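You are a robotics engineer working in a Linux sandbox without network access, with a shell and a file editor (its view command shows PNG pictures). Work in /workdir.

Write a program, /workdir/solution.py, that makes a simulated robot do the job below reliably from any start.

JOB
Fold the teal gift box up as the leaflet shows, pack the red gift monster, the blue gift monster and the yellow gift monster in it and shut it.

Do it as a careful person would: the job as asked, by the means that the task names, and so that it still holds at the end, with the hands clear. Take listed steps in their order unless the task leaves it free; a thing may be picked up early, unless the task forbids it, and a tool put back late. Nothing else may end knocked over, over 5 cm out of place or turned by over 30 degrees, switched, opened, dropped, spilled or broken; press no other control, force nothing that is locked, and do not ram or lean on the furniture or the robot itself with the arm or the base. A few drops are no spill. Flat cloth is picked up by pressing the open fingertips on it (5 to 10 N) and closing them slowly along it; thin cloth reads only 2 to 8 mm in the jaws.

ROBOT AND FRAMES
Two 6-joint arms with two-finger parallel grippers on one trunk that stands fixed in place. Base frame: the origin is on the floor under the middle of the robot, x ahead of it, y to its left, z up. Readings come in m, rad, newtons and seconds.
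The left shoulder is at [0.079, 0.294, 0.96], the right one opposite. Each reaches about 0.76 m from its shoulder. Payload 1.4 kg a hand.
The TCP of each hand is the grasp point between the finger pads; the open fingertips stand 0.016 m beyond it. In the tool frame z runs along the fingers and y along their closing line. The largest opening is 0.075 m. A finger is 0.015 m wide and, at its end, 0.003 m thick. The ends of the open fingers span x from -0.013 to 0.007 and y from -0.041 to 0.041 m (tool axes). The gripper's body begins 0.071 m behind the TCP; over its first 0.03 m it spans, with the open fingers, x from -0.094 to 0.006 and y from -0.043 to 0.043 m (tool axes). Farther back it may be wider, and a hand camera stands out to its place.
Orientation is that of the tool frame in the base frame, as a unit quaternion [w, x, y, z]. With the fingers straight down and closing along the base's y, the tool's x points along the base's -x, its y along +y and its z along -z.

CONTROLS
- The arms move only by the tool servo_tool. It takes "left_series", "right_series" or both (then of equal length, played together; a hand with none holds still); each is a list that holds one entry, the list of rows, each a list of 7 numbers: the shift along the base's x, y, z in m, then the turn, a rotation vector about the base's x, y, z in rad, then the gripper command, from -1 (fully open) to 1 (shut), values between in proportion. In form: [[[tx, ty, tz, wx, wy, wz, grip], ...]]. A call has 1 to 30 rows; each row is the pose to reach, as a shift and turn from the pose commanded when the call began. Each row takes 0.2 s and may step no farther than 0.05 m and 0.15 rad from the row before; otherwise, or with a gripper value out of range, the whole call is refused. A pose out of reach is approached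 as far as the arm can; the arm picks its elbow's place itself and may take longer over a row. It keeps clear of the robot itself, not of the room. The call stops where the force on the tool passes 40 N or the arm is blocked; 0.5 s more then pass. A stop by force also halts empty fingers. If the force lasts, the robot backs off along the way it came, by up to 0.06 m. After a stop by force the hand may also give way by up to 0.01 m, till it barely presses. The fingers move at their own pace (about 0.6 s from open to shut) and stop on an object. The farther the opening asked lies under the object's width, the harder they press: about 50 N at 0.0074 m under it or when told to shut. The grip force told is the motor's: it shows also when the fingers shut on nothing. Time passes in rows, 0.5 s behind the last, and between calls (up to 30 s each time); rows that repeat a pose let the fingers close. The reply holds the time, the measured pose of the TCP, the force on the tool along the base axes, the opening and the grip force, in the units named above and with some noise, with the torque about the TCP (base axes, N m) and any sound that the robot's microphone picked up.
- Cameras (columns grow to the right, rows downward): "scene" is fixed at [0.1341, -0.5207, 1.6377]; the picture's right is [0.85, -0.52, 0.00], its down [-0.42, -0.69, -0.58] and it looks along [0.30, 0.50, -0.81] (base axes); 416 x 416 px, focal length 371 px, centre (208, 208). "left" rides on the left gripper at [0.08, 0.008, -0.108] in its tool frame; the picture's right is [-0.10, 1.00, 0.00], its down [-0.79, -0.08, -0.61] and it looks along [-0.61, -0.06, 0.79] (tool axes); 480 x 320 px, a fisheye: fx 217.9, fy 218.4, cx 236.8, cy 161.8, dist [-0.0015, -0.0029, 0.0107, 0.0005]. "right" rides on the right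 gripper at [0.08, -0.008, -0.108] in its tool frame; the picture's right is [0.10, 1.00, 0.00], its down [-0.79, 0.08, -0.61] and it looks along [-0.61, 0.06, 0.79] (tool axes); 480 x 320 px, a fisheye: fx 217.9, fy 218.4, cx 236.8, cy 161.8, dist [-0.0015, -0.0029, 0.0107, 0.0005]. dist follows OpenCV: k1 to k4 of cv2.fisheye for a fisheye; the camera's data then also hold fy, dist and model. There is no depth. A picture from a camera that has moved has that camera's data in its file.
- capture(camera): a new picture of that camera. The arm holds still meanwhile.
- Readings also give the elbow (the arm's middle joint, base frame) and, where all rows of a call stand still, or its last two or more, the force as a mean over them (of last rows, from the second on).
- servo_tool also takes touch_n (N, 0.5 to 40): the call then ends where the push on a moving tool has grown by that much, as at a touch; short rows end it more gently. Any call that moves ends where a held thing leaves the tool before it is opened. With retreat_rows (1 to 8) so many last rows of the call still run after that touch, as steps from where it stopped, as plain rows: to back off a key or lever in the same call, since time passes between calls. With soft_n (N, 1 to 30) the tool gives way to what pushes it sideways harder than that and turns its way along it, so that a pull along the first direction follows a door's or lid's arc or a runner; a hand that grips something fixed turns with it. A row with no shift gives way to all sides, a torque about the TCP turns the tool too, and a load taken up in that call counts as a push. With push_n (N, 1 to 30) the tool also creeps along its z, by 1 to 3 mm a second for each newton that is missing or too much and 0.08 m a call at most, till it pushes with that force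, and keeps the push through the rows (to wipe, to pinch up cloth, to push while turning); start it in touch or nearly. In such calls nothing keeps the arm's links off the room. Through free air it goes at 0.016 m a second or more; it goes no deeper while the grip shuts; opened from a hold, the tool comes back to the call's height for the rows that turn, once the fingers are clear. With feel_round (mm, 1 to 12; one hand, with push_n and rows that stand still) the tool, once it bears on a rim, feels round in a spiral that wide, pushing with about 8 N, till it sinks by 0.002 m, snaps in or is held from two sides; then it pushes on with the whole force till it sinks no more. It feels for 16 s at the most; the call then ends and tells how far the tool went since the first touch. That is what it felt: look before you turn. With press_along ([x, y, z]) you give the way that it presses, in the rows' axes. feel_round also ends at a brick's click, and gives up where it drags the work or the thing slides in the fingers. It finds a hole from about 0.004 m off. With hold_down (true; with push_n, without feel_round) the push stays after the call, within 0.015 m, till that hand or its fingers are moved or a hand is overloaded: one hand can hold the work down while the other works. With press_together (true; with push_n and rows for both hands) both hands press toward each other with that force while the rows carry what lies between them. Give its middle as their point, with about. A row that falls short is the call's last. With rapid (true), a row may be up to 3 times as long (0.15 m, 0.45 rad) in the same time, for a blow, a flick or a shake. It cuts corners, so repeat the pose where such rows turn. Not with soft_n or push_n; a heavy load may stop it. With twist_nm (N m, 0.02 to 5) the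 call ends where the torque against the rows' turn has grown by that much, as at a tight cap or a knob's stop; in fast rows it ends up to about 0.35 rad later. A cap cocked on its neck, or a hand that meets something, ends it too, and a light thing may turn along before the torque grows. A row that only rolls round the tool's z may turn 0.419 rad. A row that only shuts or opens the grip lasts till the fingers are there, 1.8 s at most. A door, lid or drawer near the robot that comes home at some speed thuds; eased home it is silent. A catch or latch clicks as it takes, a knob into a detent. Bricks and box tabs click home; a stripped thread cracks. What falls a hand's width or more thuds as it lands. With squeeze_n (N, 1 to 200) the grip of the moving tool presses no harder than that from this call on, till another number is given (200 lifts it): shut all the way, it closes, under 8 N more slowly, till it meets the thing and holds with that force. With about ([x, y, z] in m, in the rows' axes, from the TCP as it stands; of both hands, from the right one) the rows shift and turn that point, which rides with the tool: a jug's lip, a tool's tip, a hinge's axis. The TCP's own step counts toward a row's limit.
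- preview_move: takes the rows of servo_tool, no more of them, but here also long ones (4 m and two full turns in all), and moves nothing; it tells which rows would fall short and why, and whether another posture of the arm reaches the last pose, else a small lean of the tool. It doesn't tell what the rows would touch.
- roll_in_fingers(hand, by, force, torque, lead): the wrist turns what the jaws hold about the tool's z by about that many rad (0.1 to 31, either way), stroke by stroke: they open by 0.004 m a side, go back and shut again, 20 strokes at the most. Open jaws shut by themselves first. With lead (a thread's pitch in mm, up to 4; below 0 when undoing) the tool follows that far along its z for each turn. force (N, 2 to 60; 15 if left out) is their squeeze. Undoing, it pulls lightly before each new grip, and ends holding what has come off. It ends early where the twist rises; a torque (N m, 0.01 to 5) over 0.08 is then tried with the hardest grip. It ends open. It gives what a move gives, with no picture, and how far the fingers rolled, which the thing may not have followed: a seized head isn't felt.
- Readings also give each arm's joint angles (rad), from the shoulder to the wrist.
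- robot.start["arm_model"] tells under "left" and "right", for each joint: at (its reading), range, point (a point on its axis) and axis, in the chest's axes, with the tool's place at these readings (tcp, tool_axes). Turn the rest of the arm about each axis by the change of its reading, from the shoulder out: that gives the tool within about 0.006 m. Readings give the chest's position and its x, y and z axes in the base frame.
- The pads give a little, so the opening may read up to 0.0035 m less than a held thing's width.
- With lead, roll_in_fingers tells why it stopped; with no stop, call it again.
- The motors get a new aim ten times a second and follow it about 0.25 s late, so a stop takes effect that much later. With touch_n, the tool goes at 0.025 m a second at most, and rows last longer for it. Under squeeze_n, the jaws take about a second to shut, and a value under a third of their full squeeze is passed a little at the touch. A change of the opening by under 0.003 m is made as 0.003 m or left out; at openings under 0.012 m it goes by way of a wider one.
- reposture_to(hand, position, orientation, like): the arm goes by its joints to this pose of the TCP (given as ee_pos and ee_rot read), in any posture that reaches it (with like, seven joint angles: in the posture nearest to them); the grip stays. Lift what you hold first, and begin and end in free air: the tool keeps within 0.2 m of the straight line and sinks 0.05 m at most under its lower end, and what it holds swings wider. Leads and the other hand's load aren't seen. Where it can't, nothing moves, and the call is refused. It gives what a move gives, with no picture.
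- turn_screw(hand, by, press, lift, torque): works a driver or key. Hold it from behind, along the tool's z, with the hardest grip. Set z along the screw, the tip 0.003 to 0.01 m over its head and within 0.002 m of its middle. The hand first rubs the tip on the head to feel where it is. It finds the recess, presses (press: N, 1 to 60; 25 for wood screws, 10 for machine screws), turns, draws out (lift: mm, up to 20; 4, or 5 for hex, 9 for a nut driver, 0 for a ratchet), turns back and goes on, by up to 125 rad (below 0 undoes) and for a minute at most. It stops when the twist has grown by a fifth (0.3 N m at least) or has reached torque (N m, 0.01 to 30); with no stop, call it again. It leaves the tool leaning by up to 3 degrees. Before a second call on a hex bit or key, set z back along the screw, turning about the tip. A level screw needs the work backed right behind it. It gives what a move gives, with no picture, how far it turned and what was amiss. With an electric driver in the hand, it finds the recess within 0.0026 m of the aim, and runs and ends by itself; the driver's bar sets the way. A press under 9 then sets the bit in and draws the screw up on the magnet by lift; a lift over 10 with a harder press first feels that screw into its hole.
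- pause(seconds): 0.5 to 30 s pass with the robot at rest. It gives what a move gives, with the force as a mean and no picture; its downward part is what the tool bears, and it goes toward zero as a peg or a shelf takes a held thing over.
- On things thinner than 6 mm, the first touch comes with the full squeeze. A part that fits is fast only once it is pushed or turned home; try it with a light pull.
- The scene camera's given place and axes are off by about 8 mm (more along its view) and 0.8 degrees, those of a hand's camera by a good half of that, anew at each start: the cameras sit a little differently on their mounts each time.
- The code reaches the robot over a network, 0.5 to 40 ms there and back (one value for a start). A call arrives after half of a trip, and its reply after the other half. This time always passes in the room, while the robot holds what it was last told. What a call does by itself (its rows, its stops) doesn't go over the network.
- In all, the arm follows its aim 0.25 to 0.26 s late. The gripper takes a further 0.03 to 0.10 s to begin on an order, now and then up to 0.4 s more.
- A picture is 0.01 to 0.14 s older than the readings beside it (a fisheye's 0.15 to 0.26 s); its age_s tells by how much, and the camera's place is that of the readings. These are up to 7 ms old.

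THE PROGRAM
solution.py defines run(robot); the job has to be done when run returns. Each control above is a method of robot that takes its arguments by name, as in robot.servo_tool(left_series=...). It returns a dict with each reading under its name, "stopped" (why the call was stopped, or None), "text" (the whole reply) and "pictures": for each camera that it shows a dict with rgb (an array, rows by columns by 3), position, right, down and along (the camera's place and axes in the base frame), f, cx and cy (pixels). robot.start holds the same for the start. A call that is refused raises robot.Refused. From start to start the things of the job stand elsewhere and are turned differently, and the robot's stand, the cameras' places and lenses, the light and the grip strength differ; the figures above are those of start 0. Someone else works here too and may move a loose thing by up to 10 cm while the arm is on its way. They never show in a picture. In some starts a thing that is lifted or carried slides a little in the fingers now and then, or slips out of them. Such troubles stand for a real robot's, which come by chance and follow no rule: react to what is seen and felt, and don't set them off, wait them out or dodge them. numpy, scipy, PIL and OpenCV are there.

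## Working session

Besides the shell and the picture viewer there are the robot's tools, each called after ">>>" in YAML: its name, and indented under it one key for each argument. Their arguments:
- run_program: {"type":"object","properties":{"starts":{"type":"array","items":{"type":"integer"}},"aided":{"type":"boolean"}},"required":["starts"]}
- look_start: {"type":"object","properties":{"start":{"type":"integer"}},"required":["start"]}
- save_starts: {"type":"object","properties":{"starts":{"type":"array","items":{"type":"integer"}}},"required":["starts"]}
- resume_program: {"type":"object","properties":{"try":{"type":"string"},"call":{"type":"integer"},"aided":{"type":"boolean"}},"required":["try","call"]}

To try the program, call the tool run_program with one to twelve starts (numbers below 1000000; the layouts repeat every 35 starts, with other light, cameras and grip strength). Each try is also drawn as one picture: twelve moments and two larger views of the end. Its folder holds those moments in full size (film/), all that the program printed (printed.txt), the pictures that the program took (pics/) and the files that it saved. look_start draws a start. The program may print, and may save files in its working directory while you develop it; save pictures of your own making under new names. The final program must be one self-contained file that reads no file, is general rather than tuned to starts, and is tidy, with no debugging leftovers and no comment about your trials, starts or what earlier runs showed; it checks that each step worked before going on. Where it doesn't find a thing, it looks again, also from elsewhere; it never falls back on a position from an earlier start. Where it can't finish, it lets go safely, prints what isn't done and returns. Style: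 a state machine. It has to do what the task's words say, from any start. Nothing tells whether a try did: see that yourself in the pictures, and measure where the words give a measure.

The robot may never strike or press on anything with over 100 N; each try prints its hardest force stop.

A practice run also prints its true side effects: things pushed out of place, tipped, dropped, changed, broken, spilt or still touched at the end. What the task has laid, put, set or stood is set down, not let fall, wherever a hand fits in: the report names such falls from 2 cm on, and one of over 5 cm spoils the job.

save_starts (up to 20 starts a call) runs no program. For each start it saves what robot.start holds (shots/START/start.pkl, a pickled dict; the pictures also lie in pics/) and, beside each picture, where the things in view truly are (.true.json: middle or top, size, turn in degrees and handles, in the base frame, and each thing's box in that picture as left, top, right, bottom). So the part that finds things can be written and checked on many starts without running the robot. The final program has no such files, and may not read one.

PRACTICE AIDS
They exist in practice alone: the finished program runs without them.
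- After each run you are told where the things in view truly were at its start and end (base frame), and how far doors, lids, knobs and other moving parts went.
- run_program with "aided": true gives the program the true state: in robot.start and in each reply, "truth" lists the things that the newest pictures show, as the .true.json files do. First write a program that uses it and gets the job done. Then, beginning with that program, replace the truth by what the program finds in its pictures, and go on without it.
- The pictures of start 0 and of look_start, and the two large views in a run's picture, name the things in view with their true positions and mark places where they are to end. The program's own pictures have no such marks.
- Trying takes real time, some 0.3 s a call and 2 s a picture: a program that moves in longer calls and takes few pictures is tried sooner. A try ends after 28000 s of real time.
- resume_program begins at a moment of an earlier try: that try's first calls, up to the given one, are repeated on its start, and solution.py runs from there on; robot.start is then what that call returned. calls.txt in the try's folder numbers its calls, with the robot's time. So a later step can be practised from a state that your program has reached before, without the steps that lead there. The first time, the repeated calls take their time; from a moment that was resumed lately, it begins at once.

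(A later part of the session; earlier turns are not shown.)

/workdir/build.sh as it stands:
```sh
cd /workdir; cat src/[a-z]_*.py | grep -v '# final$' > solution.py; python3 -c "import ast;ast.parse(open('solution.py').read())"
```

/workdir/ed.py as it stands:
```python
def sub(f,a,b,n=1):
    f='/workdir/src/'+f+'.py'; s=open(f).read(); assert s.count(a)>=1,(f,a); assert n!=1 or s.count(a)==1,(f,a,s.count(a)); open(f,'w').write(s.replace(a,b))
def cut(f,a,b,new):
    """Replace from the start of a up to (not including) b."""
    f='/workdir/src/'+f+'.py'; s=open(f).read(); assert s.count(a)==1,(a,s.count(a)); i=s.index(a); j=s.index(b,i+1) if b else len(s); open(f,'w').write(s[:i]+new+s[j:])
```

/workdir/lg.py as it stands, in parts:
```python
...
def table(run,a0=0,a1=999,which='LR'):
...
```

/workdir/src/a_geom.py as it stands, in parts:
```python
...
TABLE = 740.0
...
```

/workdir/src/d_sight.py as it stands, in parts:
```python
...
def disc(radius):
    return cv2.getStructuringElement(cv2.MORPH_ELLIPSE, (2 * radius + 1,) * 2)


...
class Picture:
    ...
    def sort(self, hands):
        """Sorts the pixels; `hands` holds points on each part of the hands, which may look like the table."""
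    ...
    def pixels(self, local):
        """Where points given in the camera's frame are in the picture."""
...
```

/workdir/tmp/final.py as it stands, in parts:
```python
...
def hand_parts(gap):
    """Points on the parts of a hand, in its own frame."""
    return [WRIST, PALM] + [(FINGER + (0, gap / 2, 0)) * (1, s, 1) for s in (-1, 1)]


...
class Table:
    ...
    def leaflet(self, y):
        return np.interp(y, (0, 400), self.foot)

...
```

```bash
cd /workdir; cat src/c_box.py src/d_sight.py
```

```text
# ---------------------------------------------------------------- the box

# Box axes: origin under the base's middle, +x to the right, +y toward the lid.
# Each panel is given on the flat blank: parent, a point of its crease, the way from the crease outward, outline.
CARD = 3.0
MID = CARD / 2


def both_halves(half):
    return half + [(-x, y) for x, y in reversed(half)]


def blank_panels():
    panels = {
        "base": (None, None, None, both_halves([(89, -74), (89, 74)])),
        "front wall": ("base", (0, -74), (0, -1), both_halves([(90, -123.5), (90, -74)])),
        "wall top": ("front wall", (0, -123.5), (0, -1), both_halves([(86, -130), (86, -123.5)])),
        "inner wall": ("wall top", (0, -130), (0, -1),
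                       both_halves([(33, -176), (33, -179), (66, -179), (66, -176), (83, -176), (85.5, -130)])),
        "back wall": ("base", (0, 74), (0, 1), both_halves([(88.5, 74), (88.5, 123)])),
        "lid": ("back wall", (0, 123), (0, 1), both_halves([(84.5, 123), (84.5, 261)])),
        "lid flap": ("lid", (0, 261), (0, 1), both_halves([(79, 261), (68, 301)]))}
    right = {
        "side": ("base", (89, 0), (1, 0), [(89, -71), (138, -71), (138, 71), (89, 71)]),
        "front ear": ("side", (114, -71), (0, -1), [(92, -71), (92, -129), (126, -129), (136, -109), (136.5, -71)]),
        "back ear": ("side", (114, 71), (0, 1), [(92.5, 71), (136.5, 71), (136, 107), (126, 127), (92.5, 127)]),
        "lid wing": ("lid", (84.5, 190), (1, 0),
                     [(84.5, 129), (93, 132), (104, 142), (115, 156), (125.5, 175), (125.5, 238), (84.5, 254)])}
    for s, hand in (-1, "left "), (1, "right "):
        for name, (parent, pivot, out, outline) in right.items():
            panels[hand + name] = (hand + parent if parent == "side" else parent, (s * pivot[0], pivot[1]),
                                   (s * out[0], out[1]), [(s * x, y) for x, y in outline[::s]])
    return panels


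PANELS = blank_panels()
CREASES = [name for name in PANELS if name != "base"]


def rim_points(outline):
    """Points a few millimetres apart along an outline, and its direction there."""
    corners = np.c_[outline, np.full(len(outline), MID)]
    points, along = [], []
    for a, b in zip(corners, np.roll(corners, -1, 0)):
        n = int(norm(b - a) // 5) + 1
        points += list(a + (b - a) * (np.arange(n)[:, None] + 0.5) / n)
        along += [unit(b - a)] * n
    turn = np.sign(cv2.contourArea(np.float32(outline), True))
    return np.array(points), np.array(along) * turn


def lineage(name):
    return [] if name == "base" else lineage(PANELS[name][0]) + [name]


RIMS = [rim_points(panel[3]) for panel in PANELS.values()]
RIM_PANEL = np.concatenate([np.full(len(points), i) for i, (points, _) in enumerate(RIMS)])
MOVED_BY = np.array([[name in lineage(panel) for name in CREASES] for panel in PANELS])


MIDDLE_OF_BLANK, FRICTION_RADIUS = np.array([0, 55, 0]), 145


def blank_pushes():
    """The ways to push the flat blank with a fingertip, from its notches and edges. For each: where the tip comes down,
    where it meets the card, and the blank's places as the tip goes on in even steps."""
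    nooks = [(92, -135, 135, 45), (104, 135, 205, 50), (86, 263, 222, 30), (132, 205, 180, 0), (20, -183, 90, 0), (50, -185, 90, 0),
             (15, 307, 270, 0), (45, 307, 270, 0), *((144, y, 180, 0) for y in (-85, -30, 15, 55, 90))]
    pushes = []
    for (x, y, inward, cone), s in product(nooks, (-1, 1)):
        tip = np.array([s * x, y, 0])
        for angle in np.unique(inward + cone * np.linspace(-1, 1, 5)):
            arm, shift = tip - MIDDLE_OF_BLANK, np.array([s * cos(angle), sin(angle), 0])
            spin = np.cross(arm, shift) / FRICTION_RADIUS ** 2
            step = (shift - np.cross(spin, MIDDLE_OF_BLANK) + np.degrees(spin)) / norm(shift + np.cross(spin, arm))
            places = list(accumulate([5 * step] * 63, placed, initial=np.zeros(3)))
            pushes.append((tip - 22 * np.array([s * cos(inward), sin(inward), 0]), tip, places[::3]))
    return map(np.array, zip(*pushes))


LANDINGS, CONTACTS, PUSHED = blank_pushes()


class Box:
    """The box's place on the table and the angle of each crease."""

    def __init__(self, x, y, yaw, angles=None):
        self.place = np.array([x, y, wrap(yaw)], float)
        self.angles = {name: 0.0 for name in CREASES} | (angles or {})
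        self.frame = on_table(*self.place)
        self.frames = {"base": self.frame}

    def bent(self, angles):
        return Box(*self.place, self.angles | angles)

    def moved(self, place):
        return Box(*place, self.angles)

    def covered(self):
        """Whether the lid leans over the box."""
        return self.angles["back wall"] + self.angles["lid"] > 110

    def panel(self, name, angle=None):
        """The frame that takes points of the flat blank to where this panel has them."""
        if angle is None:
            if name not in self.frames:
                self.frames[name] = self.panel(name, self.angles[name])
            return self.frames[name]
        parent, pivot, out, _ = PANELS[name]
        return self.panel(parent).turned(rot(out[1] * angle, -out[0] * angle), np.array([*pivot, MID]))

    def rim(self):
        """Points along all panels' edges."""
        return np.vstack([self.panel(name)(points) for name, (points, _) in zip(PANELS, RIMS)])

    def rim_axes(self):
        """At each of those points, the edge's direction and the panel's normal."""
        along = np.vstack([along @ self.panel(name).R.T for name, (_, along) in zip(PANELS, RIMS)])
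        return along, np.array([self.panel(name).R[:, 2] for name in PANELS])[RIM_PANEL]

    def hinges(self):
        """A point on each crease and its axis."""
        creases = [(self.panel(parent), pivot, out) for parent, pivot, out, _ in map(PANELS.get, CREASES)]
        return np.array([(F((*pivot, MID)), F.R @ (out[1], -out[0], 0)) for F, pivot, out in creases]).transpose(1, 0, 2)


# ---------------------------------------------------------------- seeing the box

WOOD = np.array([173.0, 144, 106])    # the table's colour in white light
COLOURS = "red", "blue", "yellow"
MONSTER = 20    # how high a monster's middle lies


def disc(radius):
    return cv2.getStructuringElement(cv2.MORPH_ELLIPSE, (2 * radius + 1,) * 2)


def joined(mask, seeds):
    """The blobs of a mask that hold a seed."""
    _, blobs = cv2.connectedComponents(mask)
    return np.isin(blobs, blobs[(mask & seeds) > 0])


def at_pixels(image, uv):
    """The image's values at these pixels; zero outside."""
    u, v = np.moveaxis(np.rint(uv).astype(int), -1, 0)
    inside = (u >= 0) & (v >= 0) & (u < image.shape[1]) & (v < image.shape[0])
    return image[v * inside, u * inside] * inside


class Picture:
    """A picture with its lens and camera frame, sorted into teal card, bare table and the rest."""

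    def __init__(self, data):
        self.given = self.camera = Frame(expr(logr(np.array([data["right"], data["down"], data["along"]]).T)), np.array(data["position"]) * 1000)
        self.focal, self.centre = np.array([data["f"], data.get("fy", data["f"])]), np.array([data["cx"], data["cy"]]) - 0.5
        self.lens = np.r_[data["dist"][::-1], 1] if "dist" in data else None
        self.rgb = cv2.GaussianBlur(np.float32(data["rgb"]), (0, 0), 0.7)

    def sort(self, hands):
        """Sorts the pixels; `hands` holds points on each part of the hands, which may look like the table."""
        hidden = np.zeros(self.rgb.shape[:2], np.uint8)
        for part in map(self.camera.local, hands):
            if part[:, 2].min() > 10:
                cv2.fillPoly(hidden, [cv2.convexHull(np.int32(self.pixels(part)))], 1)
        r, g, b = np.moveaxis(self.rgb, -1, 0)
        teal = (g - r > 6 + 0.13 * g) & (b - g < 0.55 * (g - r)) & (b - r > 0.4 * (g - r))
        wood = (r - b > 8 + 0.16 * r) & (b > 0.25 * r) & (g > 0.58 * r) | (r > 240) & (r - b > 10)
        self.teal = cv2.morphologyEx(np.uint8(teal), cv2.MORPH_OPEN, disc(1))
        self.clear = (1 - cv2.dilate(hidden, disc(4))) & (cv2.blur(r + g + b, (15, 15)) > 25)
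        self.wood = self.clear & wood
        self.evidence = np.int8(self.teal) - np.int8(self.wood)
        self.find_outline((g + b) / 2 - r)

    def bare(self):
        """The table's pixels, without those of white things in warm light."""
        r, _, b = np.moveaxis(self.rgb, -1, 0)
        warmth = (r - b) / (r + 1)
        usual = np.median(np.r_[warmth[(self.wood > 0) & (r < 245)], 0.3])
        return (self.wood > 0) & np.where(r < 245, warmth > 0.7 * usual, r - b > 30)

    def pixels(self, local):
        """Where points given in the camera's frame are in the picture."""
        across, depth = local[..., :2], local[..., 2]
        if self.lens is None:
            return self.centre + self.focal * across / depth.clip(1e-3)[..., None]
        off = norm(across) + 1e-9
        angle = np.arctan2(off, depth).clip(0, 1.5)
        return self.centre + self.focal * across * (angle * np.polyval(self.lens, angle ** 2) / off)[..., None]

    def rays(self, uv):
        across = (uv - self.centre) / self.focal
        off = norm(across) + 1e-9
        angle = np.arctan(off) if self.lens is None else off
        for _ in range(0 if self.lens is None else 6):
            angle = off / np.polyval(self.lens, angle ** 2)
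        return np.concatenate([across * (np.sin(angle) / off)[..., None], np.cos(angle)[..., None]], -1)

    def project(self, points):
        return self.pixels(self.camera.local(points))

    def find_outline(self, tealness):
        """The rays along the border between card and table, with their outward normals."""
        solid = cv2.morphologyEx(self.teal, cv2.MORPH_CLOSE, disc(2))
        uv = np.argwhere(solid > cv2.erode(solid, disc(1)))[::2, ::-1].astype(float)
        smooth = cv2.GaussianBlur(tealness, (0, 0), 1.2)
        out = -unit(np.stack([at_pixels(slope, uv) for slope in np.gradient(smooth)[::-1]], -1))
        keep = (at_pixels(self.wood, uv + 4 * out) & at_pixels(self.teal, uv - 2 * out)) > at_pixels(self.teal, uv + 8 * out)
        uv, out = uv[keep], out[keep]
        steps = np.arange(-2.5, 3.1, 0.5)
        profile = map_coordinates(tealness, (uv[:, None] + steps[:, None] * out[:, None]).T[::-1], order=1, mode="nearest").T
        fall = -np.diff(profile)
        fall = (fall - 0.4 * fall.max(1, keepdims=True)).clip(0) + 1e-6
        uv = uv + out * (fall @ (steps[1:] - 0.25) / fall.sum(1))[:, None]
        self.outline = self.rays(uv)
        self.outward = unit(self.rays(uv + out) - self.outline)

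    def wedge_point(self, near):
        """The ray to the top of a wedge that shows about there against a plain ground, in a list; else an empty list."""
        u, v = corner = np.rint(self.pixels(near)).astype(int) - 9
        window = cv2.resize(self.rgb[v:v + 19, u:u + 19], None, fx=4, fy=4)
        ground, wedge = np.median(window[:8], (0, 1)), np.median(window[-8:, 28:48], (0, 1))
        share = (window - ground) @ (wedge - ground) / (norm(wedge - ground) ** 2 + 1)
        if norm(wedge - ground) < 50 or np.abs(share[:12]).max() > 0.3 or np.abs(share[:40, [0, -1]]).max() > 0.3:
            return []
        uv = np.argwhere(share > 0.5)[:, ::-1]
        top = uv[:, 1].min()
        return [self.rays(corner + (np.array([uv[uv[:, 1] < top + 8, 0].mean(), top]) - 1.5) / 4)]

    def monster(self, colour, table):
        """The middle of the monster of this colour, if it shows whole on the table; else None."""
        balance = np.median(np.vstack([self.rgb[(self.wood > 0) & (self.rgb[..., 0] < 245)], WOOD]), 0)
        r, g, b = np.moveaxis(self.rgb * WOOD / WOOD[0] * balance[0] / balance, -1, 0)
        tinted = {"red": (r > 1.7 * g + 8) & (b > 0.6 * g), "blue": (b > 1.45 * r + 8) & (b > 1.25 * g), "yellow": (b < 0.54 * g - 4) & (g > 0.5 * r)}
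        pure = g - b > 0.44 * r if colour == "yellow" else tinted[colour]    # orange is not yellow
        uv = self.project(CELLS + (0, 0, MONSTER))
        cells = np.uint8(at_pixels(cv2.morphologyEx(np.uint8(tinted[colour]), cv2.MORPH_OPEN, disc(1)), uv) * table.holds(CELLS))
        blobs, found = cells * cv2.connectedComponents(cv2.morphologyEx(cells, cv2.MORPH_CLOSE, disc(4)))[1], []
        for blob in np.unique(blobs)[1:]:
            hull = cv2.moments(cv2.convexHull(np.float32(CELLS[blobs == blob, :2])))
            middle = np.array([hull["m10"], hull["m01"], (TABLE + MONSTER) * hull["m00"]]) / (hull["m00"] + 1e-6)
            around = middle + [(32 * cos(a), 32 * sin(a), 0) for a in range(0, 360, 30)]
            if 600 < hull["m00"] < 3600 and at_pixels(pure, uv[blobs == blob]).mean() > 0.5 and at_pixels(self.clear, self.project(around)).all():
                found.append((hull["m00"], *middle))
        return np.array(max(found)[1:]) if found else None

    def drawn(self, local):
        """The mask of a box whose rim points are given in the camera's frame."""
        mask, uv = np.zeros_like(self.teal), np.int32(self.pixels(local).clip(-2000, 2000) * 8)
        for i in range(len(PANELS)):
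            cv2.fillPoly(mask, [uv[RIM_PANEL == i]], 1, shift=3)
        return mask

    def agreement(self, rim, camera=None):
        """The number of teal pixels that a box with this rim covers, less the table pixels that it covers."""
        return int((self.evidence * self.drawn((camera or self.camera).local(rim))).sum())

    def misfit(self, rim, camera):
        """The areas, in square millimetres, where the picture bears this box out and where it contradicts it."""
        mask = self.drawn(camera.local(rim))
        wide = cv2.dilate(mask, disc(2))
        wrong = (joined(self.teal, mask) > wide).sum() + (cv2.erode(mask, disc(2)) & joined(self.wood, 1 - wide)).sum()
        return np.array([(mask & self.teal).sum(), wrong]) * (norm(camera.p - rim.mean(0)) / self.focal[0]) ** 2

    def matches(self, camera, rim, along, normal, scale):
        """Pairs of a rim point on the box's silhouette and an outline ray. Gives the rim points' numbers, by how many
        pixels they stand out, how that grows as they shift, and weights."""
        local, f = camera.local(rim), self.focal[0]
        far, along, normal = norm(local), along @ camera.R, normal @ camera.R
        out = unit(np.cross(local, along))
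        out *= np.sign(dot(out, np.cross(along, normal)))[:, None]
        uv = self.pixels(local + out * np.maximum(5, 2.5 * far / f)[:, None])
        free = np.flatnonzero((at_pixels(1 - self.drawn(local), uv) > 0) & (local[:, 2] > 0.2 * far))
        if len(free) < 5 or len(self.outline) < 5:
            return np.zeros(0, int), np.zeros(0), np.zeros((0, 3)), np.zeros(0)
        ray, stiff = local / far[:, None], 6 + 2 * scale
        model, seen = np.c_[f * ray[free], stiff * out[free]], np.c_[f * self.outline, stiff * self.outward]
        i, j = free[cKDTree(model).query(seen)[1]], np.arange(len(seen))
        if scale > 2:
            shown = at_pixels(self.evidence, uv[free]) != 0
            i, j = np.r_[i, free[shown]], np.r_[j, cKDTree(seen).query(model[shown])[1]]
        apart = f * (ray[i] - self.outline[j])
        beyond = dot(apart, out[i]) + MID * np.abs(dot(out[i], normal[i])) * f / far[i]
        aside = (norm(apart - dot(apart, out[i])[:, None] * out[i]) - 3 * f / far[i]).clip(0)
        weight = (dot(out[i], self.outward[j]) > 0.75) / (1 + (beyond ** 2 + aside ** 2) / (2 * scale) ** 2) ** 2
        return i, beyond, out[i] * (f / far[i])[:, None], weight


def fit_box(box, pictures, slack, shake, scales=(10, 7, 5, 3.5, 2.5, 1.7, 1.2, 0.9, 0.7, 0.7)):
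    """Moves and bends the box till its silhouette lies on the pictures' outlines. `slack` is how far its place and
    angles, and `shake` how far the cameras (mm, degrees) may be off. Gives the box, and for each picture the camera's
    frame and how firmly the outline sets that."""
    n = 3 + len(CREASES)
    prior = 1 / np.r_[slack, np.tile(np.repeat([shake[0], np.radians(shake[1])], 3), len(pictures))] ** 2
    first, x = np.r_[box.place, [box.angles[name] for name in CREASES]], np.zeros(len(prior))
    for scale in scales:
        rim, axes, (pivots, hinges) = box.rim(), box.rim_axes(), box.hinges()
        H, pull, firmness = np.diag(prior), prior * x, []
        for k, picture in enumerate(pictures):
            own = slice(n + 6 * k, n + 6 * k + 6)
            camera = picture.camera.nudged(x[own])
            i, beyond, slope, weight = picture.matches(camera, rim, *axes, scale)
            J, world = np.zeros((len(i), len(x))), slope @ camera.R.T
            J[:, :2], J[:, 2] = world[:, :2], np.radians(np.cross(rim[i] - box.frame.p, world)[:, 2])
            J[:, 3:n] = np.radians(dot(np.cross(rim[i, None] - pivots, world[:, None]), hinges)) * MOVED_BY[RIM_PANEL[i]]
            J[:, own] = -np.c_[slope, np.cross(camera.local(rim[i]), slope)]
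            weighted = J.T * weight / (1.5 + scale) ** 2
            H, pull = H + weighted @ J, pull + weighted @ beyond
            firmness.append(weighted[own] @ J[:, own])
        x -= np.linalg.solve(H, pull)
        box = Box(*(first + x[:n])[:3], dict(zip(CREASES, (first + x[:n])[3:])))
    return box, [picture.camera.nudged(twist) for picture, twist in zip(pictures, x[n:].reshape(-1, 6))], firmness


def search_box(box, pictures, reach, turn):
    """A few unlike places, within `reach` and `turn` of the box's own, where much of it falls on teal and little on bare table."""
    points = box.frame.local(box.rim())
    middles = np.array([points[RIM_PANEL == i].mean(0) for i in range(len(PANELS))])[RIM_PANEL]
    points = (points + 6 * unit(middles - points))[::9]
    steps = np.arange(-reach, reach + 1, 12)
    shifts = np.stack(np.meshgrid(steps, steps, [0]), -1).reshape(-1, 3)
    found, best = [], []
    for yaw in box.place[2] + np.arange(-turn, turn + 1, 7.5):
        placed = on_table(*box.place[:2], yaw)(points) + shifts[:, None]
        score = sum(at_pixels(picture.evidence, picture.project(placed)).sum(1) for picture in pictures)
        found.append((score.max(), *(box.place + shifts[score.argmax()])[:2], yaw))
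    for _, *place in sorted(found, reverse=True):
        if all(abs(wrap(place[2] - other.place[2])) > 25 for other in best):
            best.append(box.moved(place))
    return best[:3]
```

```bash
cd /workdir; cat src/e_eyes.py src/f_table.py src/h_run.py; cat tmp/lk.py
```

```text
# ---------------------------------------------------------------- the cameras

BACKLASH = np.array([5, 2, 0.7, 1.5, 1.5, 1.8]) * 1e-3    # radians
WIDE = 20, 14, 10, 10, 7, 5, 3.5, 2.5, 1.7, 1.2, 0.9, 0.7, 0.7    # pixels by which a fit reaches out, round by round
MIDDLE, NARROW = WIDE[3:], WIDE[5:]
TIPS = np.array([(6.8, -39, 14), (6.8, 39, 14)])    # the open fingers' ends as the hand's camera sees them


class Eye:
    """A camera with its errors: those of the joints that carry it, then that of its seat."""

    def __init__(self, name, arm=None):
        self.name, self.arm, self.error = name, arm, np.zeros(12)
        self.spread = np.repeat([0.025, 4, 0.009] if arm else [1, 8, 0.014], [6, 3, 3])

    def picture(self, reply, arms):
        picture, arm = Picture(reply["pictures"][self.name]), self.arm
        picture.eye = self
        if arm:
            picture.joints = arm.q - BACKLASH * np.clip((arm.sent_q - arm.q) / 0.012, -1, 1)
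            picture.given, picture.open = arm.chain.pose(arm.q).inverse() @ picture.given, arm.opening > OPEN - 1
        self.place(picture)
        picture.sort([hand.pose()(part) for hand in arms for part in hand_parts(hand.opening)[1:]])
        return picture

    def place(self, picture):
        """Sets where the picture was truly taken from; gives how that changes with the errors."""
        tool, points, axes = self.arm.chain.links(picture.joints + self.error[:6]) if self.arm else (WORLD, *np.zeros((2, 6, 3)))
        picture.camera = camera = (tool @ picture.given).nudged(self.error[6:])
        return np.c_[np.c_[np.cross(axes, camera.p - points) @ camera.R, axes @ camera.R].T, np.eye(6)]

    def fingertips(self, pictures):
        """What the fingertips in its pictures say of the camera's seat: a firmness, and the pull against it."""
        pictures = [picture for picture in pictures if picture.eye is self and self.arm and picture.open]
        H, pull = np.zeros((6, 6)), np.zeros(6)
        for tip in pictures[0].given.nudged(self.error[6:]).local(TIPS) if pictures else ():
            rays = [ray for picture in pictures for ray in picture.wedge_point(tip)]
            if len(rays) > 1:
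                ray = unit(np.median(rays, 0))
                across, J = (EYE - np.outer(ray, ray)) / 0.6 ** 2, np.c_[-EYE, np.cross(EYE, tip)]
                H, pull = H + J.T @ across @ J, pull + J.T @ across @ tip
        return H, pull


def slack_of(shift=0.01, turn=0.01, bend=0.01, loose=()):
    """How far a box's place and creases may be off."""
    return np.r_[shift, shift, turn, [25 if name in loose else bend for name in CREASES]]


def calibrate(eyes, sightings):
    """Finds the cameras' errors from pairs of the flat blank and pictures of it, and puts the blanks right.
    The blank is taken to have stayed from one sighting to the next unless the pictures say otherwise."""
    n, ties = 12 * len(eyes), np.full(len(sightings) - 1, 1e-3)
    noise = np.diag(np.repeat([0.5, 0.002], 3) ** 2)
    x = np.r_[np.ravel([eye.error for eye in eyes]), np.ravel([box.place for box, _ in sightings])]
    prior = np.r_[np.ravel([eye.spread ** -2 for eye in eyes]), np.zeros(len(x) - n)]
    for shake, scales in ((8, 3), WIDE), ((2, 0.7), NARROW):
        seen, seats = [], [eye.error[6:] for eye in eyes]
        tips = [eye.fingertips([p for _, pictures in sightings for p in pictures if scales is NARROW]) for eye in eyes]
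        for k, (box, pictures) in enumerate(sightings):
            _, cameras, firmness = fit_box(box, pictures, slack_of(), shake, scales)
            seen += [(k, picture, box.frame.inverse() @ camera, np.linalg.solve(np.eye(6) + firm @ noise, firm))
                     for picture, camera, firm in zip(pictures, cameras, firmness)]
        for turn in range(15):
            H, pull = np.diag(prior + 1e-6), prior * x
            for k, picture, camera, firm in seen:
                own, at = 12 * eyes.index(picture.eye), n + 3 * k
                J, B = np.zeros((6, len(x))), on_table(*x[at:at + 3])
                J[:, own:own + 12], C = picture.eye.place(picture), B @ camera
                J[:3, at:at + 2], J[:, at + 2] = -C.R[:2].T, -np.radians(np.r_[np.cross(EYE[2], C.p - B.p) @ C.R, C.R[2]])
                off = C.twist_to(picture.camera)
                picture.chi = off @ firm @ off  # dev
                weighted = J.T @ firm / (1 + off @ firm @ off / 25 * (turn > 1))
                H, pull = H + weighted @ J, pull + weighted @ off
            for k, (firm, off) in enumerate(tips):
                own = slice(12 * k + 6, 12 * k + 12)
                H[own, own] += firm
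                pull[own] += off + firm @ (x[own] - seats[k])
            for k in range(len(ties)):
                J = np.zeros((3, len(x)))
                J[:, n + 3 * k:n + 3 * k + 6] = np.c_[-EYE, EYE]
                moved, scale = J @ x, np.array([1, 1, 9])
                moved[2] = wrap(moved[2])
                ties[k] = 9 / (0.01 + scale @ moved ** 2) if turn > 1 else 1e-3
                H, pull = H + ties[k] * (J.T * scale) @ J, pull + ties[k] * (J.T * scale) @ moved
            x -= np.linalg.solve(H, pull)
            for eye, error in zip(eyes, x[:n].reshape(-1, 12)):
                eye.error = error.copy()
        for sighting, place in zip(sightings, x[n:].reshape(-1, 3)):
            sighting[0] = Box(*place)
            for picture in sighting[1]:
                picture.eye.place(picture)
    for eye in eyes:
        if eye.arm:
            eye.arm.offset = eye.error[:6]


def best_fit(guesses, pictures, slack, shake, scales):
    """The best of the boxes fitted from these guesses; `right` and `wrong` are the areas that speak for and against it."""
    fits = []
    for guess in guesses:
        box, cameras, _ = fit_box(guess, pictures, slack, shake, scales)
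        rim = box.rim()
        box.right, box.wrong = sum(picture.misfit(rim, camera) for picture, camera in zip(pictures, cameras))
        fits.append(box)
    return max(fits, key=lambda box: box.right - 2 * box.wrong)


def scan_creases(box, pictures, names):
    """The box with these creases set, one after the other, to the angles that the pictures bear out best."""
    for name in sorted(names, key=CREASES.index):
        now = box.angles[name]
        box = max((box.bent({name: angle}) for angle in [now, *range(-50 if "ear" in name else 0, 111, 10)]),
                  key=lambda other: sum(picture.agreement(other.rim()) for picture in pictures) - 0.4 * abs(other.angles[name] - now))
    return box


class Seer(Rig):
    """The robot with its cameras, and what it knows of the box."""

    LOOKOUTS = ((26, 6, 0), (-30, 10, 0)), ((15, 30, 40), (-45, 25, -30)), ((45, 15, -30), (-20, 25, 40))

    def __init__(self, robot):
        super().__init__(robot)
        self.eyes = [Eye("left", self.left), Eye("right", self.right), Eye("scene")]
        self.table, self.sightings, self.loose = None, [], set()
        self.monsters, self.packed, self.doubted = {}, set(), np.inf
        self.box = self.hoped = Box(430, 150, 0)

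    def capture(self, *arms, scene=False):
        """Pictures from these hands; as they lag behind the readings, the arms first come to rest."""
        self.take(self.robot.pause(seconds=1))
        return [eye.picture(self.robot.capture(camera=eye.name), self.arms) for eye in self.eyes if eye.arm in arms or scene and not eye.arm]

    def gaze(self, arm, target, tilt, pitch, roll=0, far=200, gap=OPEN):
        """A way-point from which this hand's camera looks at the target, more aslant if it must."""
        for more in 0, 10, -10, 20, -20, 30, 40, 50:
            R = aim(tilt, pitch + more, roll * (1 - abs(more) / 60), -90)
            way = Way(WORLD, target - R @ (-20, 0, far - 16), R, gap, slack=20, step=46, margin=25)
            if arm.can([way]):
                return way
        raise Halt(f"the {arm.name} hand cannot look at {np.round(target)}")

    def sight_blank(self, pictures):
        """Finds the flat blank, with cameras that may not be calibrated yet."""
        how = pictures, slack_of(100, 30), (8, 3), WIDE
        box = best_fit([self.box], *how)
        if box.wrong > 0.015 * box.right or box.right < 4e4:
            box = best_fit([box] + search_box(Box(430, 150, 0), pictures, 228, 180), *how)
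        self.note("sight", box, pictures)
        if box.wrong < 0.04 * box.right and box.right > 4e4:
            self.box = self.hoped = Box(*box.place)
            self.sightings.append([self.box, pictures])

    def expect(self, angles=None, place=None):
        """Notes what the coming step is meant to change."""
        self.hoped = self.box.bent(angles or {}).moved(self.box.place if place is None else place)
        self.loose = set(angles or ())

    def believe(self, box):
        self.box, self.hoped = box, box.bent({name: self.hoped.angles[name] for name in self.loose})

    def to_lookout(self, views):
        """Aims both hands' cameras at the box, and more at the panels that were worked on."""
        rim = self.hoped.rim()
        middle = (rim.min(0) + rim.max(0)) / 4 + self.hoped.frame.p / 2
        if 0 < len(self.loose) < 4:
            middle += 0.7 * (rim[np.isin(RIM_PANEL, [list(PANELS).index(name) for name in self.loose])].mean(0) - middle) * (1, 0, 0)
        middle[1:] = min(middle[1], 290), max(TABLE + 20, rim[:, 2].max() - 70)
        self.move({arm: self.gaze(arm, middle - (0, 50 * arm.side, 0), *view) for arm, view in zip(self.arms, views)})

    def locate(self, pictures):
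        """Finds the box's place and folds in these pictures; tells whether that worked."""
        how = slack_of(10, 4, 2.5, self.loose), (0.8, 0.2), MIDDLE
        box = best_fit([self.hoped, self.box], pictures, *how)
        if box.wrong > 150:
            box = best_fit([box, scan_creases(box, pictures, self.loose)], pictures, *how)
        if box.wrong > 0.015 * box.right + 400 or box.right < 2e4:
            more = pictures + self.capture(scene=True)
            guesses = [box] + [scan_creases(guess, more, self.loose) for guess in search_box(self.hoped, more, 156, 90)]
            box = best_fit(guesses, more, *how)
            box = best_fit([box, scan_creases(box, more, CREASES)], more, *how)
        self.note("look", box, pictures)
        if box.wrong > 0.03 * box.right + 400 or box.right < 2e4:
            return False
        self.loose = set()
        self.believe(box)
        return True

    def spot_monsters(self, pictures):
        """Notes where the monsters show, each from the nearest camera."""
        for colour in () if self.box.covered() else COLOURS:
            seen = [(norm(at - picture.camera.p), *at) for picture in pictures for at in [picture.monster(colour, self.table)] if at is not None]
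            if seen:
                self.monsters[colour] = np.array(min(seen)[1:])
                x, y, _ = self.box.frame.local(self.monsters[colour])
                self.packed = self.packed - {colour} | ({colour} if abs(x) < 57 and -23 < y < 70 else set())
        self.note_monsters()

    def look(self):
        """Finds the box anew, from other lookouts if need be."""
        for views in self.LOOKOUTS:
            self.resync()
            self.to_lookout(views)
            pictures = self.capture(*self.arms)
            if self.locate(pictures):
                return self.spot_monsters(pictures)
        raise Halt("the box cannot be made out")

    def ready(self, paths):
        """Goes to where the work begins, and makes sure that the box is still as it was; gives its frame."""
        self.move(paths)
        if not self.robot:
            return self.box.frame
        pictures = self.capture(*paths)
        box = best_fit([self.box], pictures, slack_of(2, 0.7, 1.5), (0.8, 0.2), NARROW)
        self.note("ready", box, pictures)
        doubted, self.doubted = self.doubted, np.inf
        if box.wrong < 0.04 * box.right + 400:
            self.believe(box)
        elif norm((self.box.place - doubted) * (1, 1, 3)) > 10:    # unless a look from the lookouts has just borne this place out
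            self.doubted = self.box.place
            raise Halt("the box is not as it was")
        return self.box.frame


# ---------------------------------------------------------------- the table and what lies on it

CELL = 5
XS, YS = np.arange(100, 1000, CELL), np.arange(-500, 950, CELL)
CELLS = np.stack(np.meshgrid(XS, YS, [TABLE], indexing="ij"), -1)[:, :, 0]
TRAY = np.array([125, 55])    # half its length and width


def beyond_tray(tray, points):
    """How far these points lie outside a tray at this place."""
    out = np.abs((points[..., :2] - tray[:2]) @ rot(z=tray[2])[:2, :2]) - TRAY
    return norm(out.clip(0)) + out.max(-1).clip(None, 0)


class Table:
    """The table's front edge, the wall at its left end, the foot of the leaflet, and the place of the tray."""

    def __init__(self, pictures, box):
        votes, steps = np.zeros(CELLS.shape[:2], np.float32), []
        for picture in pictures:
            uv = picture.project(CELLS)
            bare = at_pixels(picture.bare(), uv)
            votes += bare
            light = np.log(at_pixels(picture.rgb.sum(-1), uv) + 60)
            seen = (bare[3:] & bare[2:-1])[:, np.abs(YS - 100) < 350]
            step = (np.abs(light[2:-1] - light[:-3]) > 0.12)[:, np.abs(YS - 100) < 350]
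            steps.append([(step & seen).sum(1), seen.sum(1)])
        votes = cv2.medianBlur(votes, 3)
        rim = box.rim()
        covered = np.zeros(votes.shape, np.uint8)
        for i in range(len(PANELS)):
            cv2.fillPoly(covered, [np.int32((rim[RIM_PANEL == i, 1::-1] - (YS[0], XS[0])) / CELL + 0.5)], 1)
        free = np.maximum((votes / (0.6 * cv2.dilate(votes, disc(14)) + 1)).clip(0, 1), cv2.dilate(covered, disc(1)))
        self.tray = self.find_tray(free)
        stepped, seen = np.sum(steps, 0)
        edges = XS[1:-2][(stepped > 0.45 * seen + 20) & (XS[1:-2] < rim[:, 0].min() + 15)]
        self.edge = max(edges, default=XS[0])
        self.wall = YS[(free[np.abs(XS - 500) < 100].mean(0) > 0.5) & (YS > 0)].max()
        if self.tray is not None:
            free[beyond_tray(self.tray, CELLS) < 40] = 1
        ahead = np.abs(YS - 200) < 200
        blocked = (cv2.dilate(free, disc(1))[:, ahead] < 0.5) & (XS[:, None] > 620) | (XS[:, None] == XS[-1])
        foot = XS[blocked.argmax(0)] - CELL
        near = foot < np.percentile(foot, 20) + 60
        self.foot = np.polyval(theilslopes(foot[near], YS[ahead][near], method="joint")[:2], (0, 400))

    def leaflet(self, y):
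        return np.interp(y, (0, 400), self.foot)

    @staticmethod
    def find_tray(free):
        """The oblong of the tray's size that is least like the table, with table all round it."""
        patch = np.stack(np.meshgrid(*[np.arange(-32, 33) * CELL] * 2, [TABLE], indexing="ij"), -1)[:, :, 0]
        within = (np.abs(CELLS[..., 0] - 430) < 250) & (np.abs(CELLS[..., 1] + 130) < 280)
        found = []
        for yaw in np.arange(-90, 90, 3):
            out = beyond_tray((0, 0, yaw), patch)
            inside, around = out < -2, (out > 2) & (out < 22)
            score = cv2.filter2D(free, -1, around / around.sum() - inside / inside.sum()) * within
            found.append((score.max(), *CELLS.reshape(-1, 3)[score.argmax(), :2], yaw))
        score, *place = max(found)
        return np.array(place) if score > 0.25 else None

    def gaps(self, box, places):
        """The room that the box has at each of these places: to the tray, the wall, the leaflet, the robot and the table's edge."""
        corners = cv2.convexHull(np.float32(box.frame.local(box.rim())[:, :2]))[:, 0]
        corners = np.linspace(corners, np.roll(corners, 1, 0), 200).transpose(1, 0, 2).reshape(-1, 2)
        corners = corners[np.unique(np.cumsum(norm(np.diff(corners, axis=0))) // 30, return_index=True)[1]]
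        points = placed(places[..., None, :], np.c_[corners, 0 * corners[:, 0]])
        x, y = points[..., 0], points[..., 1]
        return beyond_tray(self.tray, points).min(-1), self.wall - y.max(-1), (self.leaflet(y) - x).min(-1) + 10, x.min(-1) / 3 - 20, (x.mean(-1) - self.edge) / 3

    def crowding(self, box, places, on_the_way=False):
        """How much the box lacks in room at each of these places; on its way it needs no more than it has now."""
        had = self.gaps(box, box.place) if on_the_way else [25] * 5
        return sum(((25 - gap).clip(0) ** 2 - max(0, 25 - now) ** 2).clip(0) for gap, now in zip(self.gaps(box, places), had))

    def pushes(self, box, goal, shoulders):
        """The first pushes of the best series that bring the flat blank to its goal: each push's number, and its number of steps."""
        places, costs, firsts, found = box.place[None], np.zeros(1), None, []
        for margin in 0, 25, 25, 25, 25:
            ahead = placed(places[:, None, None], PUSHED)
            tips = placed(ahead, CONTACTS[:, None])
            tips[:, :, 0] = placed(places[:, None], LANDINGS)
            x, y, _ = np.moveaxis(tips, -1, 0)
            room = np.min([x - max(225, self.edge + 15), self.leaflet(y) - 50 - x, self.wall - np.interp(x, (250, 550), (200, 95)) - y,
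                           beyond_tray(self.tray, tips) - 25], 0)
            able = np.any([np.cumprod(np.minimum(room, 235 - np.abs(norm(tips[..., :2] - at) - 410)) > margin, 2) for at in shoulders], 0)
            toll = np.full(able.shape, 1e9)
            toll[able] = 2 + self.crowding(box, ahead[able], True) / 10
            toll[:, :, 0] = 50
            cost = costs[:, None, None] + toll.cumsum(2)
            off = np.c_[placed(ahead, MIDDLE_OF_BLANK).reshape(-1, 3) - placed(goal, MIDDLE_OF_BLANK)]
            off[:, 2] = 2.5 * wrap(off[:, 2])
            score = cost.ravel() + 3 * norm(off)
            score[::PUSHED.shape[1]] = 1e9
            best = score.argsort()[:5000]
            best = best[np.sort(np.unique(off[best] // 25, axis=0, return_index=True)[1])[:150]]
            node, push, steps = np.unravel_index(best, able.shape)
            firsts = np.c_[push, steps] if firsts is None else firsts[node]
            places, costs = ahead[node, push, steps], cost[node, push, steps]
            found += zip(score[best], *firsts.T)
        self.best = min(found)  # dev
        return list(dict.fromkeys((push, steps) for score, push, steps in sorted(found) if score < 1e8))

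    def route(self, box, goal):
        """Places along which the box can be dragged to its goal, turning on the way where there is room."""
        first, last, routes = placed(box.place, MIDDLE_OF_BLANK), placed(goal, MIDDLE_OF_BLANK), []
        vias = [(first + last)[:2] / 2] + [(x, y) for x in range(340, 600, 30) for y in range(100, 480, 40)]
        turn = wrap(last[2] - first[2])
        for a, b in (0, 1), (0.5, 0.5), (0, 0.6), (0.4, 1), (0.2, 0.8):
            knots = np.array([[first, (*via, first[2] + a * turn), (*via, first[2] + b * turn), (*last[:2], first[2] + turn)] for via in vias])
            places = placed(np.concatenate([np.linspace(knots[:, i], knots[:, i + 1], 9, axis=1)[:, 1:] for i in range(3)], 1), -MIDDLE_OF_BLANK)
            lengths = norm(np.diff(knots, axis=1) * (1, 1, 2)).repeat(8, 1) / 8
            costs = ((self.crowding(box, places, True) + 30) * lengths).sum(1)
            routes.append((costs.min(), places[costs.argmin()]))
        places = min(routes, key=lambda route: route[0])[1]
        gone = np.r_[0, np.cumsum(norm(np.diff(np.vstack([box.place, places]), axis=0) * (1, 1, 3)) + 1e-6)]
        marks = np.linspace(0, gone[-1], int(gone[-1] / 20) + 3)
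        return np.array([np.interp(marks, gone, column) for column in np.vstack([box.place, places]).T]).T

    def holds(self, points):
        x, y = points[..., 0], points[..., 1]
        return (x > self.edge) & (x < self.leaflet(y) - 20) & (y < self.wall) & (y > self.tray[1] - 250)

    def overhang(self, box, panel):
        return self.edge - box.rim()[RIM_PANEL == list(PANELS).index(panel), 0].min()

    def in_the_way(self, hand, joints, margin):
        """Whether an arm comes too near the wall or the leaflet, or passes over the table or the tray's load by less than `margin`."""
        x, y, z = hand.T - [[0], [0], [TABLE]]
        over_tray = self.tray is not None and np.any(z - margin < np.interp(beyond_tray(self.tray, hand), (-18, 0, 10, 11), (46, 22, 14, -99)))
        low = margin > 0 and z.min() < margin + 15 or joints[:, 2].min() < TABLE + 60
        return over_tray or low or max(y.max() + 30, joints[:, 1].max() + 100) > self.wall or np.any(x - 0.25 * z > self.leaflet(y) - 15)


def run(robot):
    job, state = Job(robot), ("survey",)
    while state[0] not in ("done", "give_up"):
        state = job.advance(state)
    if state[0] == "give_up":
        job.give_up()
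"""Overlay the looks of a run: lk.py run:n [run:n...]"""
from rp import *
import functools
logof=functools.lru_cache(2)(logof)
def looks_of(run): return pickle.load(open(f'/workdir/runs/{run}/looks.pkl','rb'))
RIG=S.Rig(type('R',(),dict(start=pickle.load(open('/workdir/shots/0/start.pkl','rb')))))
def hands_of(e):
    out=[]
    for a in RIG.arms:
        a.read(e['r']); a.offset=e['arms'][a.name]['offset'] if e['arms'] else np.zeros(6); out+=[a.pose()(p) for p in S.hand_parts(a.opening)[1:]]
    return out
def pics_at(run,n):
    L=logof(run); k=[l for l in looks_of(run) if l['n']==n and l['cams']][-1]; out=[]
    caps=[[e for e in L if e['call']=='capture' and e['n']<=n and c[0] in e['pics']][-1] for c in k['cams']]
    for e,(name,R,p) in zip(caps,k['cams']):
        P=S.Picture(e['pics'][name]); P.camera=S.Frame(R,p); P.sort(hands_of(e)); P.name=name; out.append(P)
    return k,out,caps[-1]['truth']
def mkbox(t): return S.Box(*t[0],t[1])
if __name__=='__main__':
    ims=[]
    for a in sys.argv[1:]:
        run,n=a.split(':'); k,ps,_=pics_at(run,int(n))
        for p in ps:
            m=masks(p); m[p.clear==0]//=3; ims+=[overlay(p,mkbox(k['box'])),m]
    tile(ims,4,220)
```

```bash
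cd /workdir; cp -r src old/src_103; cat > /tmp/e1.py <<'EOF'
import sys; sys.path.insert(0,'/workdir')
from ed import *
sub('d_sight','''    def sort(self, hands):
        """Sorts the pixels; `hands` holds points on each part of the hands, which may look like the table."""
''','''    def sort(self, hands, table):
        """Sorts the pixels. `hands` holds points on each part of the hands, which may look like the table;
        the leaflet, whose drawings look like the box, is left out once the table is known."""
''')
sub('d_sight','''        self.teal = cv2.morphologyEx(np.uint8(teal), cv2.MORPH_OPEN, disc(1))
''','''        if table:
            rays = self.rays(np.indices(teal.shape).T[..., ::-1].swapaxes(0, 1)) @ self.camera.R.T
            teal, wood = np.array([teal, wood]) & ~table.meet_leaflet(self.camera.p, rays)
        self.teal = cv2.morphologyEx(np.uint8(teal), cv2.MORPH_OPEN, disc(1))
''')
sub('e_eyes','''hand_parts(hand.opening)[1:]])''','''hand_parts(hand.opening)[1:]], arms[0].table)''')
sub('f_table','''    @staticmethod
    def find_tray(free):''','''    def meet_leaflet(self, origin, rays):
        """Which of these rays end on the leaflet."""
        normal = np.array([1, (self.foot[0] - self.foot[1]) / 400, 0])
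        _, y, z = np.moveaxis(origin + rays * ((self.foot[0] - origin @ normal) / (rays @ normal).clip(1e-3))[..., None], -1, 0)
        return (z > TABLE) & (np.abs(y - 200) < 230)

    @staticmethod
    def find_tray(free):''')
EOF
python3 /tmp/e1.py; sh build.sh; cat tmp/rp.py | head -40; grep -n "table" runs/103_start133/printed.txt | head -3; grep -n "def note" -A25 src/z_dev.py | head -60
```

```text
"""Load a run's checkpoint."""
from vis import *
import glob
def ck(run,n=-1):
    f=sorted(glob.glob(f'/workdir/runs/{run}/ck_*.pkl'),key=lambda f:int(f.split('ck_')[1].split('_')[0]))[n]
    return S.load_obj(f)[0]
def logof(run): return pickle.load(open(f'/workdir/runs/{run}/log.pkl','rb'))
14:    def note(s, r):
15-        for t in r.get('truth') or []:
16-            n = t['name'].replace('teal gift box', '').strip()
17-            if n == 'gift monster': n += str(sum(k.startswith(n) and v['n'] == s.n for k, v in s.truth.items()))
18-            s.truth[n] = dict(t, n=s.n)
19-    def __getattr__(s, name):
20-        if name.startswith('__'): raise AttributeError(name)
21-        def call(**k):
22-            r = getattr(s.robot, name)(**k); s.n += 1; s.note(r)
23-            if 'left_ee_pos' in r: s.last = r
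24-            odd = {x: r[x] for x in r if not x.startswith(('left_', 'right_', 'chest', 'left joints', 'right joints')) and x not in ('stopped', 'text', 'time', 'pictures', 'truth', 'taken', 'stops so far')}
25-            if r['stopped'] or odd: print('   ODD', s.n, str(r['stopped'] or odd)[:150])
26-            arms = {a.name: dict(goal=a.goal.copy(), sent=a.sent_q.copy(), offset=a.offset.copy(), reach=a.reach.copy(), push=a.push.copy(), sense=a.sense.copy()) for a in s.job.arms} if s.job else {}
27-            s.log.append(dict(n=s.n, call=name, tag=s.tag, r={x: v for x, v in s.last.items() if x not in ('pictures', 'truth', 'arm_model')}, pics=r.get('pictures'), truth=dict(s.truth), arms=arms))
28-            return r
29-        return call
30-    def box(s):
31-        t = s.truth['']
32-        return Box(t['centre'][0] * 1000, t['centre'][1] * 1000, t['yaw'], {n: s.truth[n]['now'] for n in CREASES if n in s.truth})
33-    def state(s):
34-        if '' not in s.truth: return ''
35-        b = s.truth['']
36-        return f"box {np.round(np.array(b['centre'])*1000).astype(int)} {b['yaw']:.0f} t{b['tilt']}{'' if b['n']==s.n else '?'} " + ' '.join(f"{AB[n]}={s.truth[n]['now']:.0f}{'' if s.truth[n]['n']==s.n else '?'}" for n in CREASES if n in s.truth and abs(s.truth[n]['now']) > 1.6)
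37-
38-
39-def rep(job, tag, *arms, F=None):
--
48:def note(job, tag, box, pictures):
49-    t = job.robot
50-    t.looks.append(dict(n=t.n, tag=tag, box=(box.place, box.angles), before=(job.box.place, job.box.angles), hoped=(job.hoped.place, job.hoped.angles), loose=set(job.loose),
51-                        cams=[(p.eye.name, p.camera.R, p.camera.p) for p in pictures]))
52-    if tag == 'calibrated':
53-        for e in job.eyes: print('   ', np.round(e.error * np.repeat([1e3, 1, 1e3], [6, 3, 3]), 1))
54-        print('    chi', [[round(p.chi) for p in ps] for b, ps in job.sightings])
55-    if '' not in t.truth: return print(f'{t.n:3d} {tag.upper()}', box.place, round(getattr(box, 'right', 0)), round(getattr(box, 'wrong', 0)), ' '.join(f'{AB[n]}={a:.0f}' for n, a in box.angles.items() if abs(a) > 3))
56-    T = t.box()
57-    bad = ' '.join(f"{AB[n]}:{box.angles[n]:.0f}/{T.angles[n]:.0f}" for n in CREASES if n in t.truth and t.truth[n]['n'] > t.n - 3 and abs(box.angles[n] - T.angles[n]) > 4)
58-    print(f'{t.n:3d} {tag.upper()}', np.round(wrap(box.place - T.place), 1), round(getattr(box, 'right', 0)), round(getattr(box, 'wrong', 0)), bad, '|', t.state() if tag == 'look' else '')
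59-
60-
61:def note_monsters(job):
62-    t = job.robot
63-    if job.box.angles['lid flap'] < 30: return
64-    M = [np.array(v['centre']) * 1000 for k, v in t.truth.items() if k.startswith('gift monster') and v['n'] > t.n - 2]
65-    print(f'{t.n:3d} MON', *[f'{c[0]}{job.box.frame.local(p)[:2].round().astype(int).tolist()}' for c, p in job.monsters.items()], sorted(job.packed), '|', *[t.box().frame.local(m).round().astype(int).tolist() for m in M])
66-
67-
68-def run(robot):
69-    import time
70-    sys.stdout = open('out.txt', 'w', buffering=1); t0 = time.time()
71-    tap = Tap(robot); st = int(os.getcwd().split('start')[-1].split('_')[0])
72-    if robot.start.get('time', 0) > 0:
73-        best = None
74-        for f in sorted(glob.glob(f'/workdir/runs/*start{st}/ck_*.pkl')):
75-            d = abs(float(f.split('_')[-1][:-4]) - robot.start['time'])
76-            if best is None or d <= best[0] + 1e-6: best = d, f
77-        print('resume', best)
78-        job, state, tap.n, truth = load_obj(best[1]); tap.truth = truth | tap.truth; job.robot = tap
79-        state = NEXT or state
80-    else:
```

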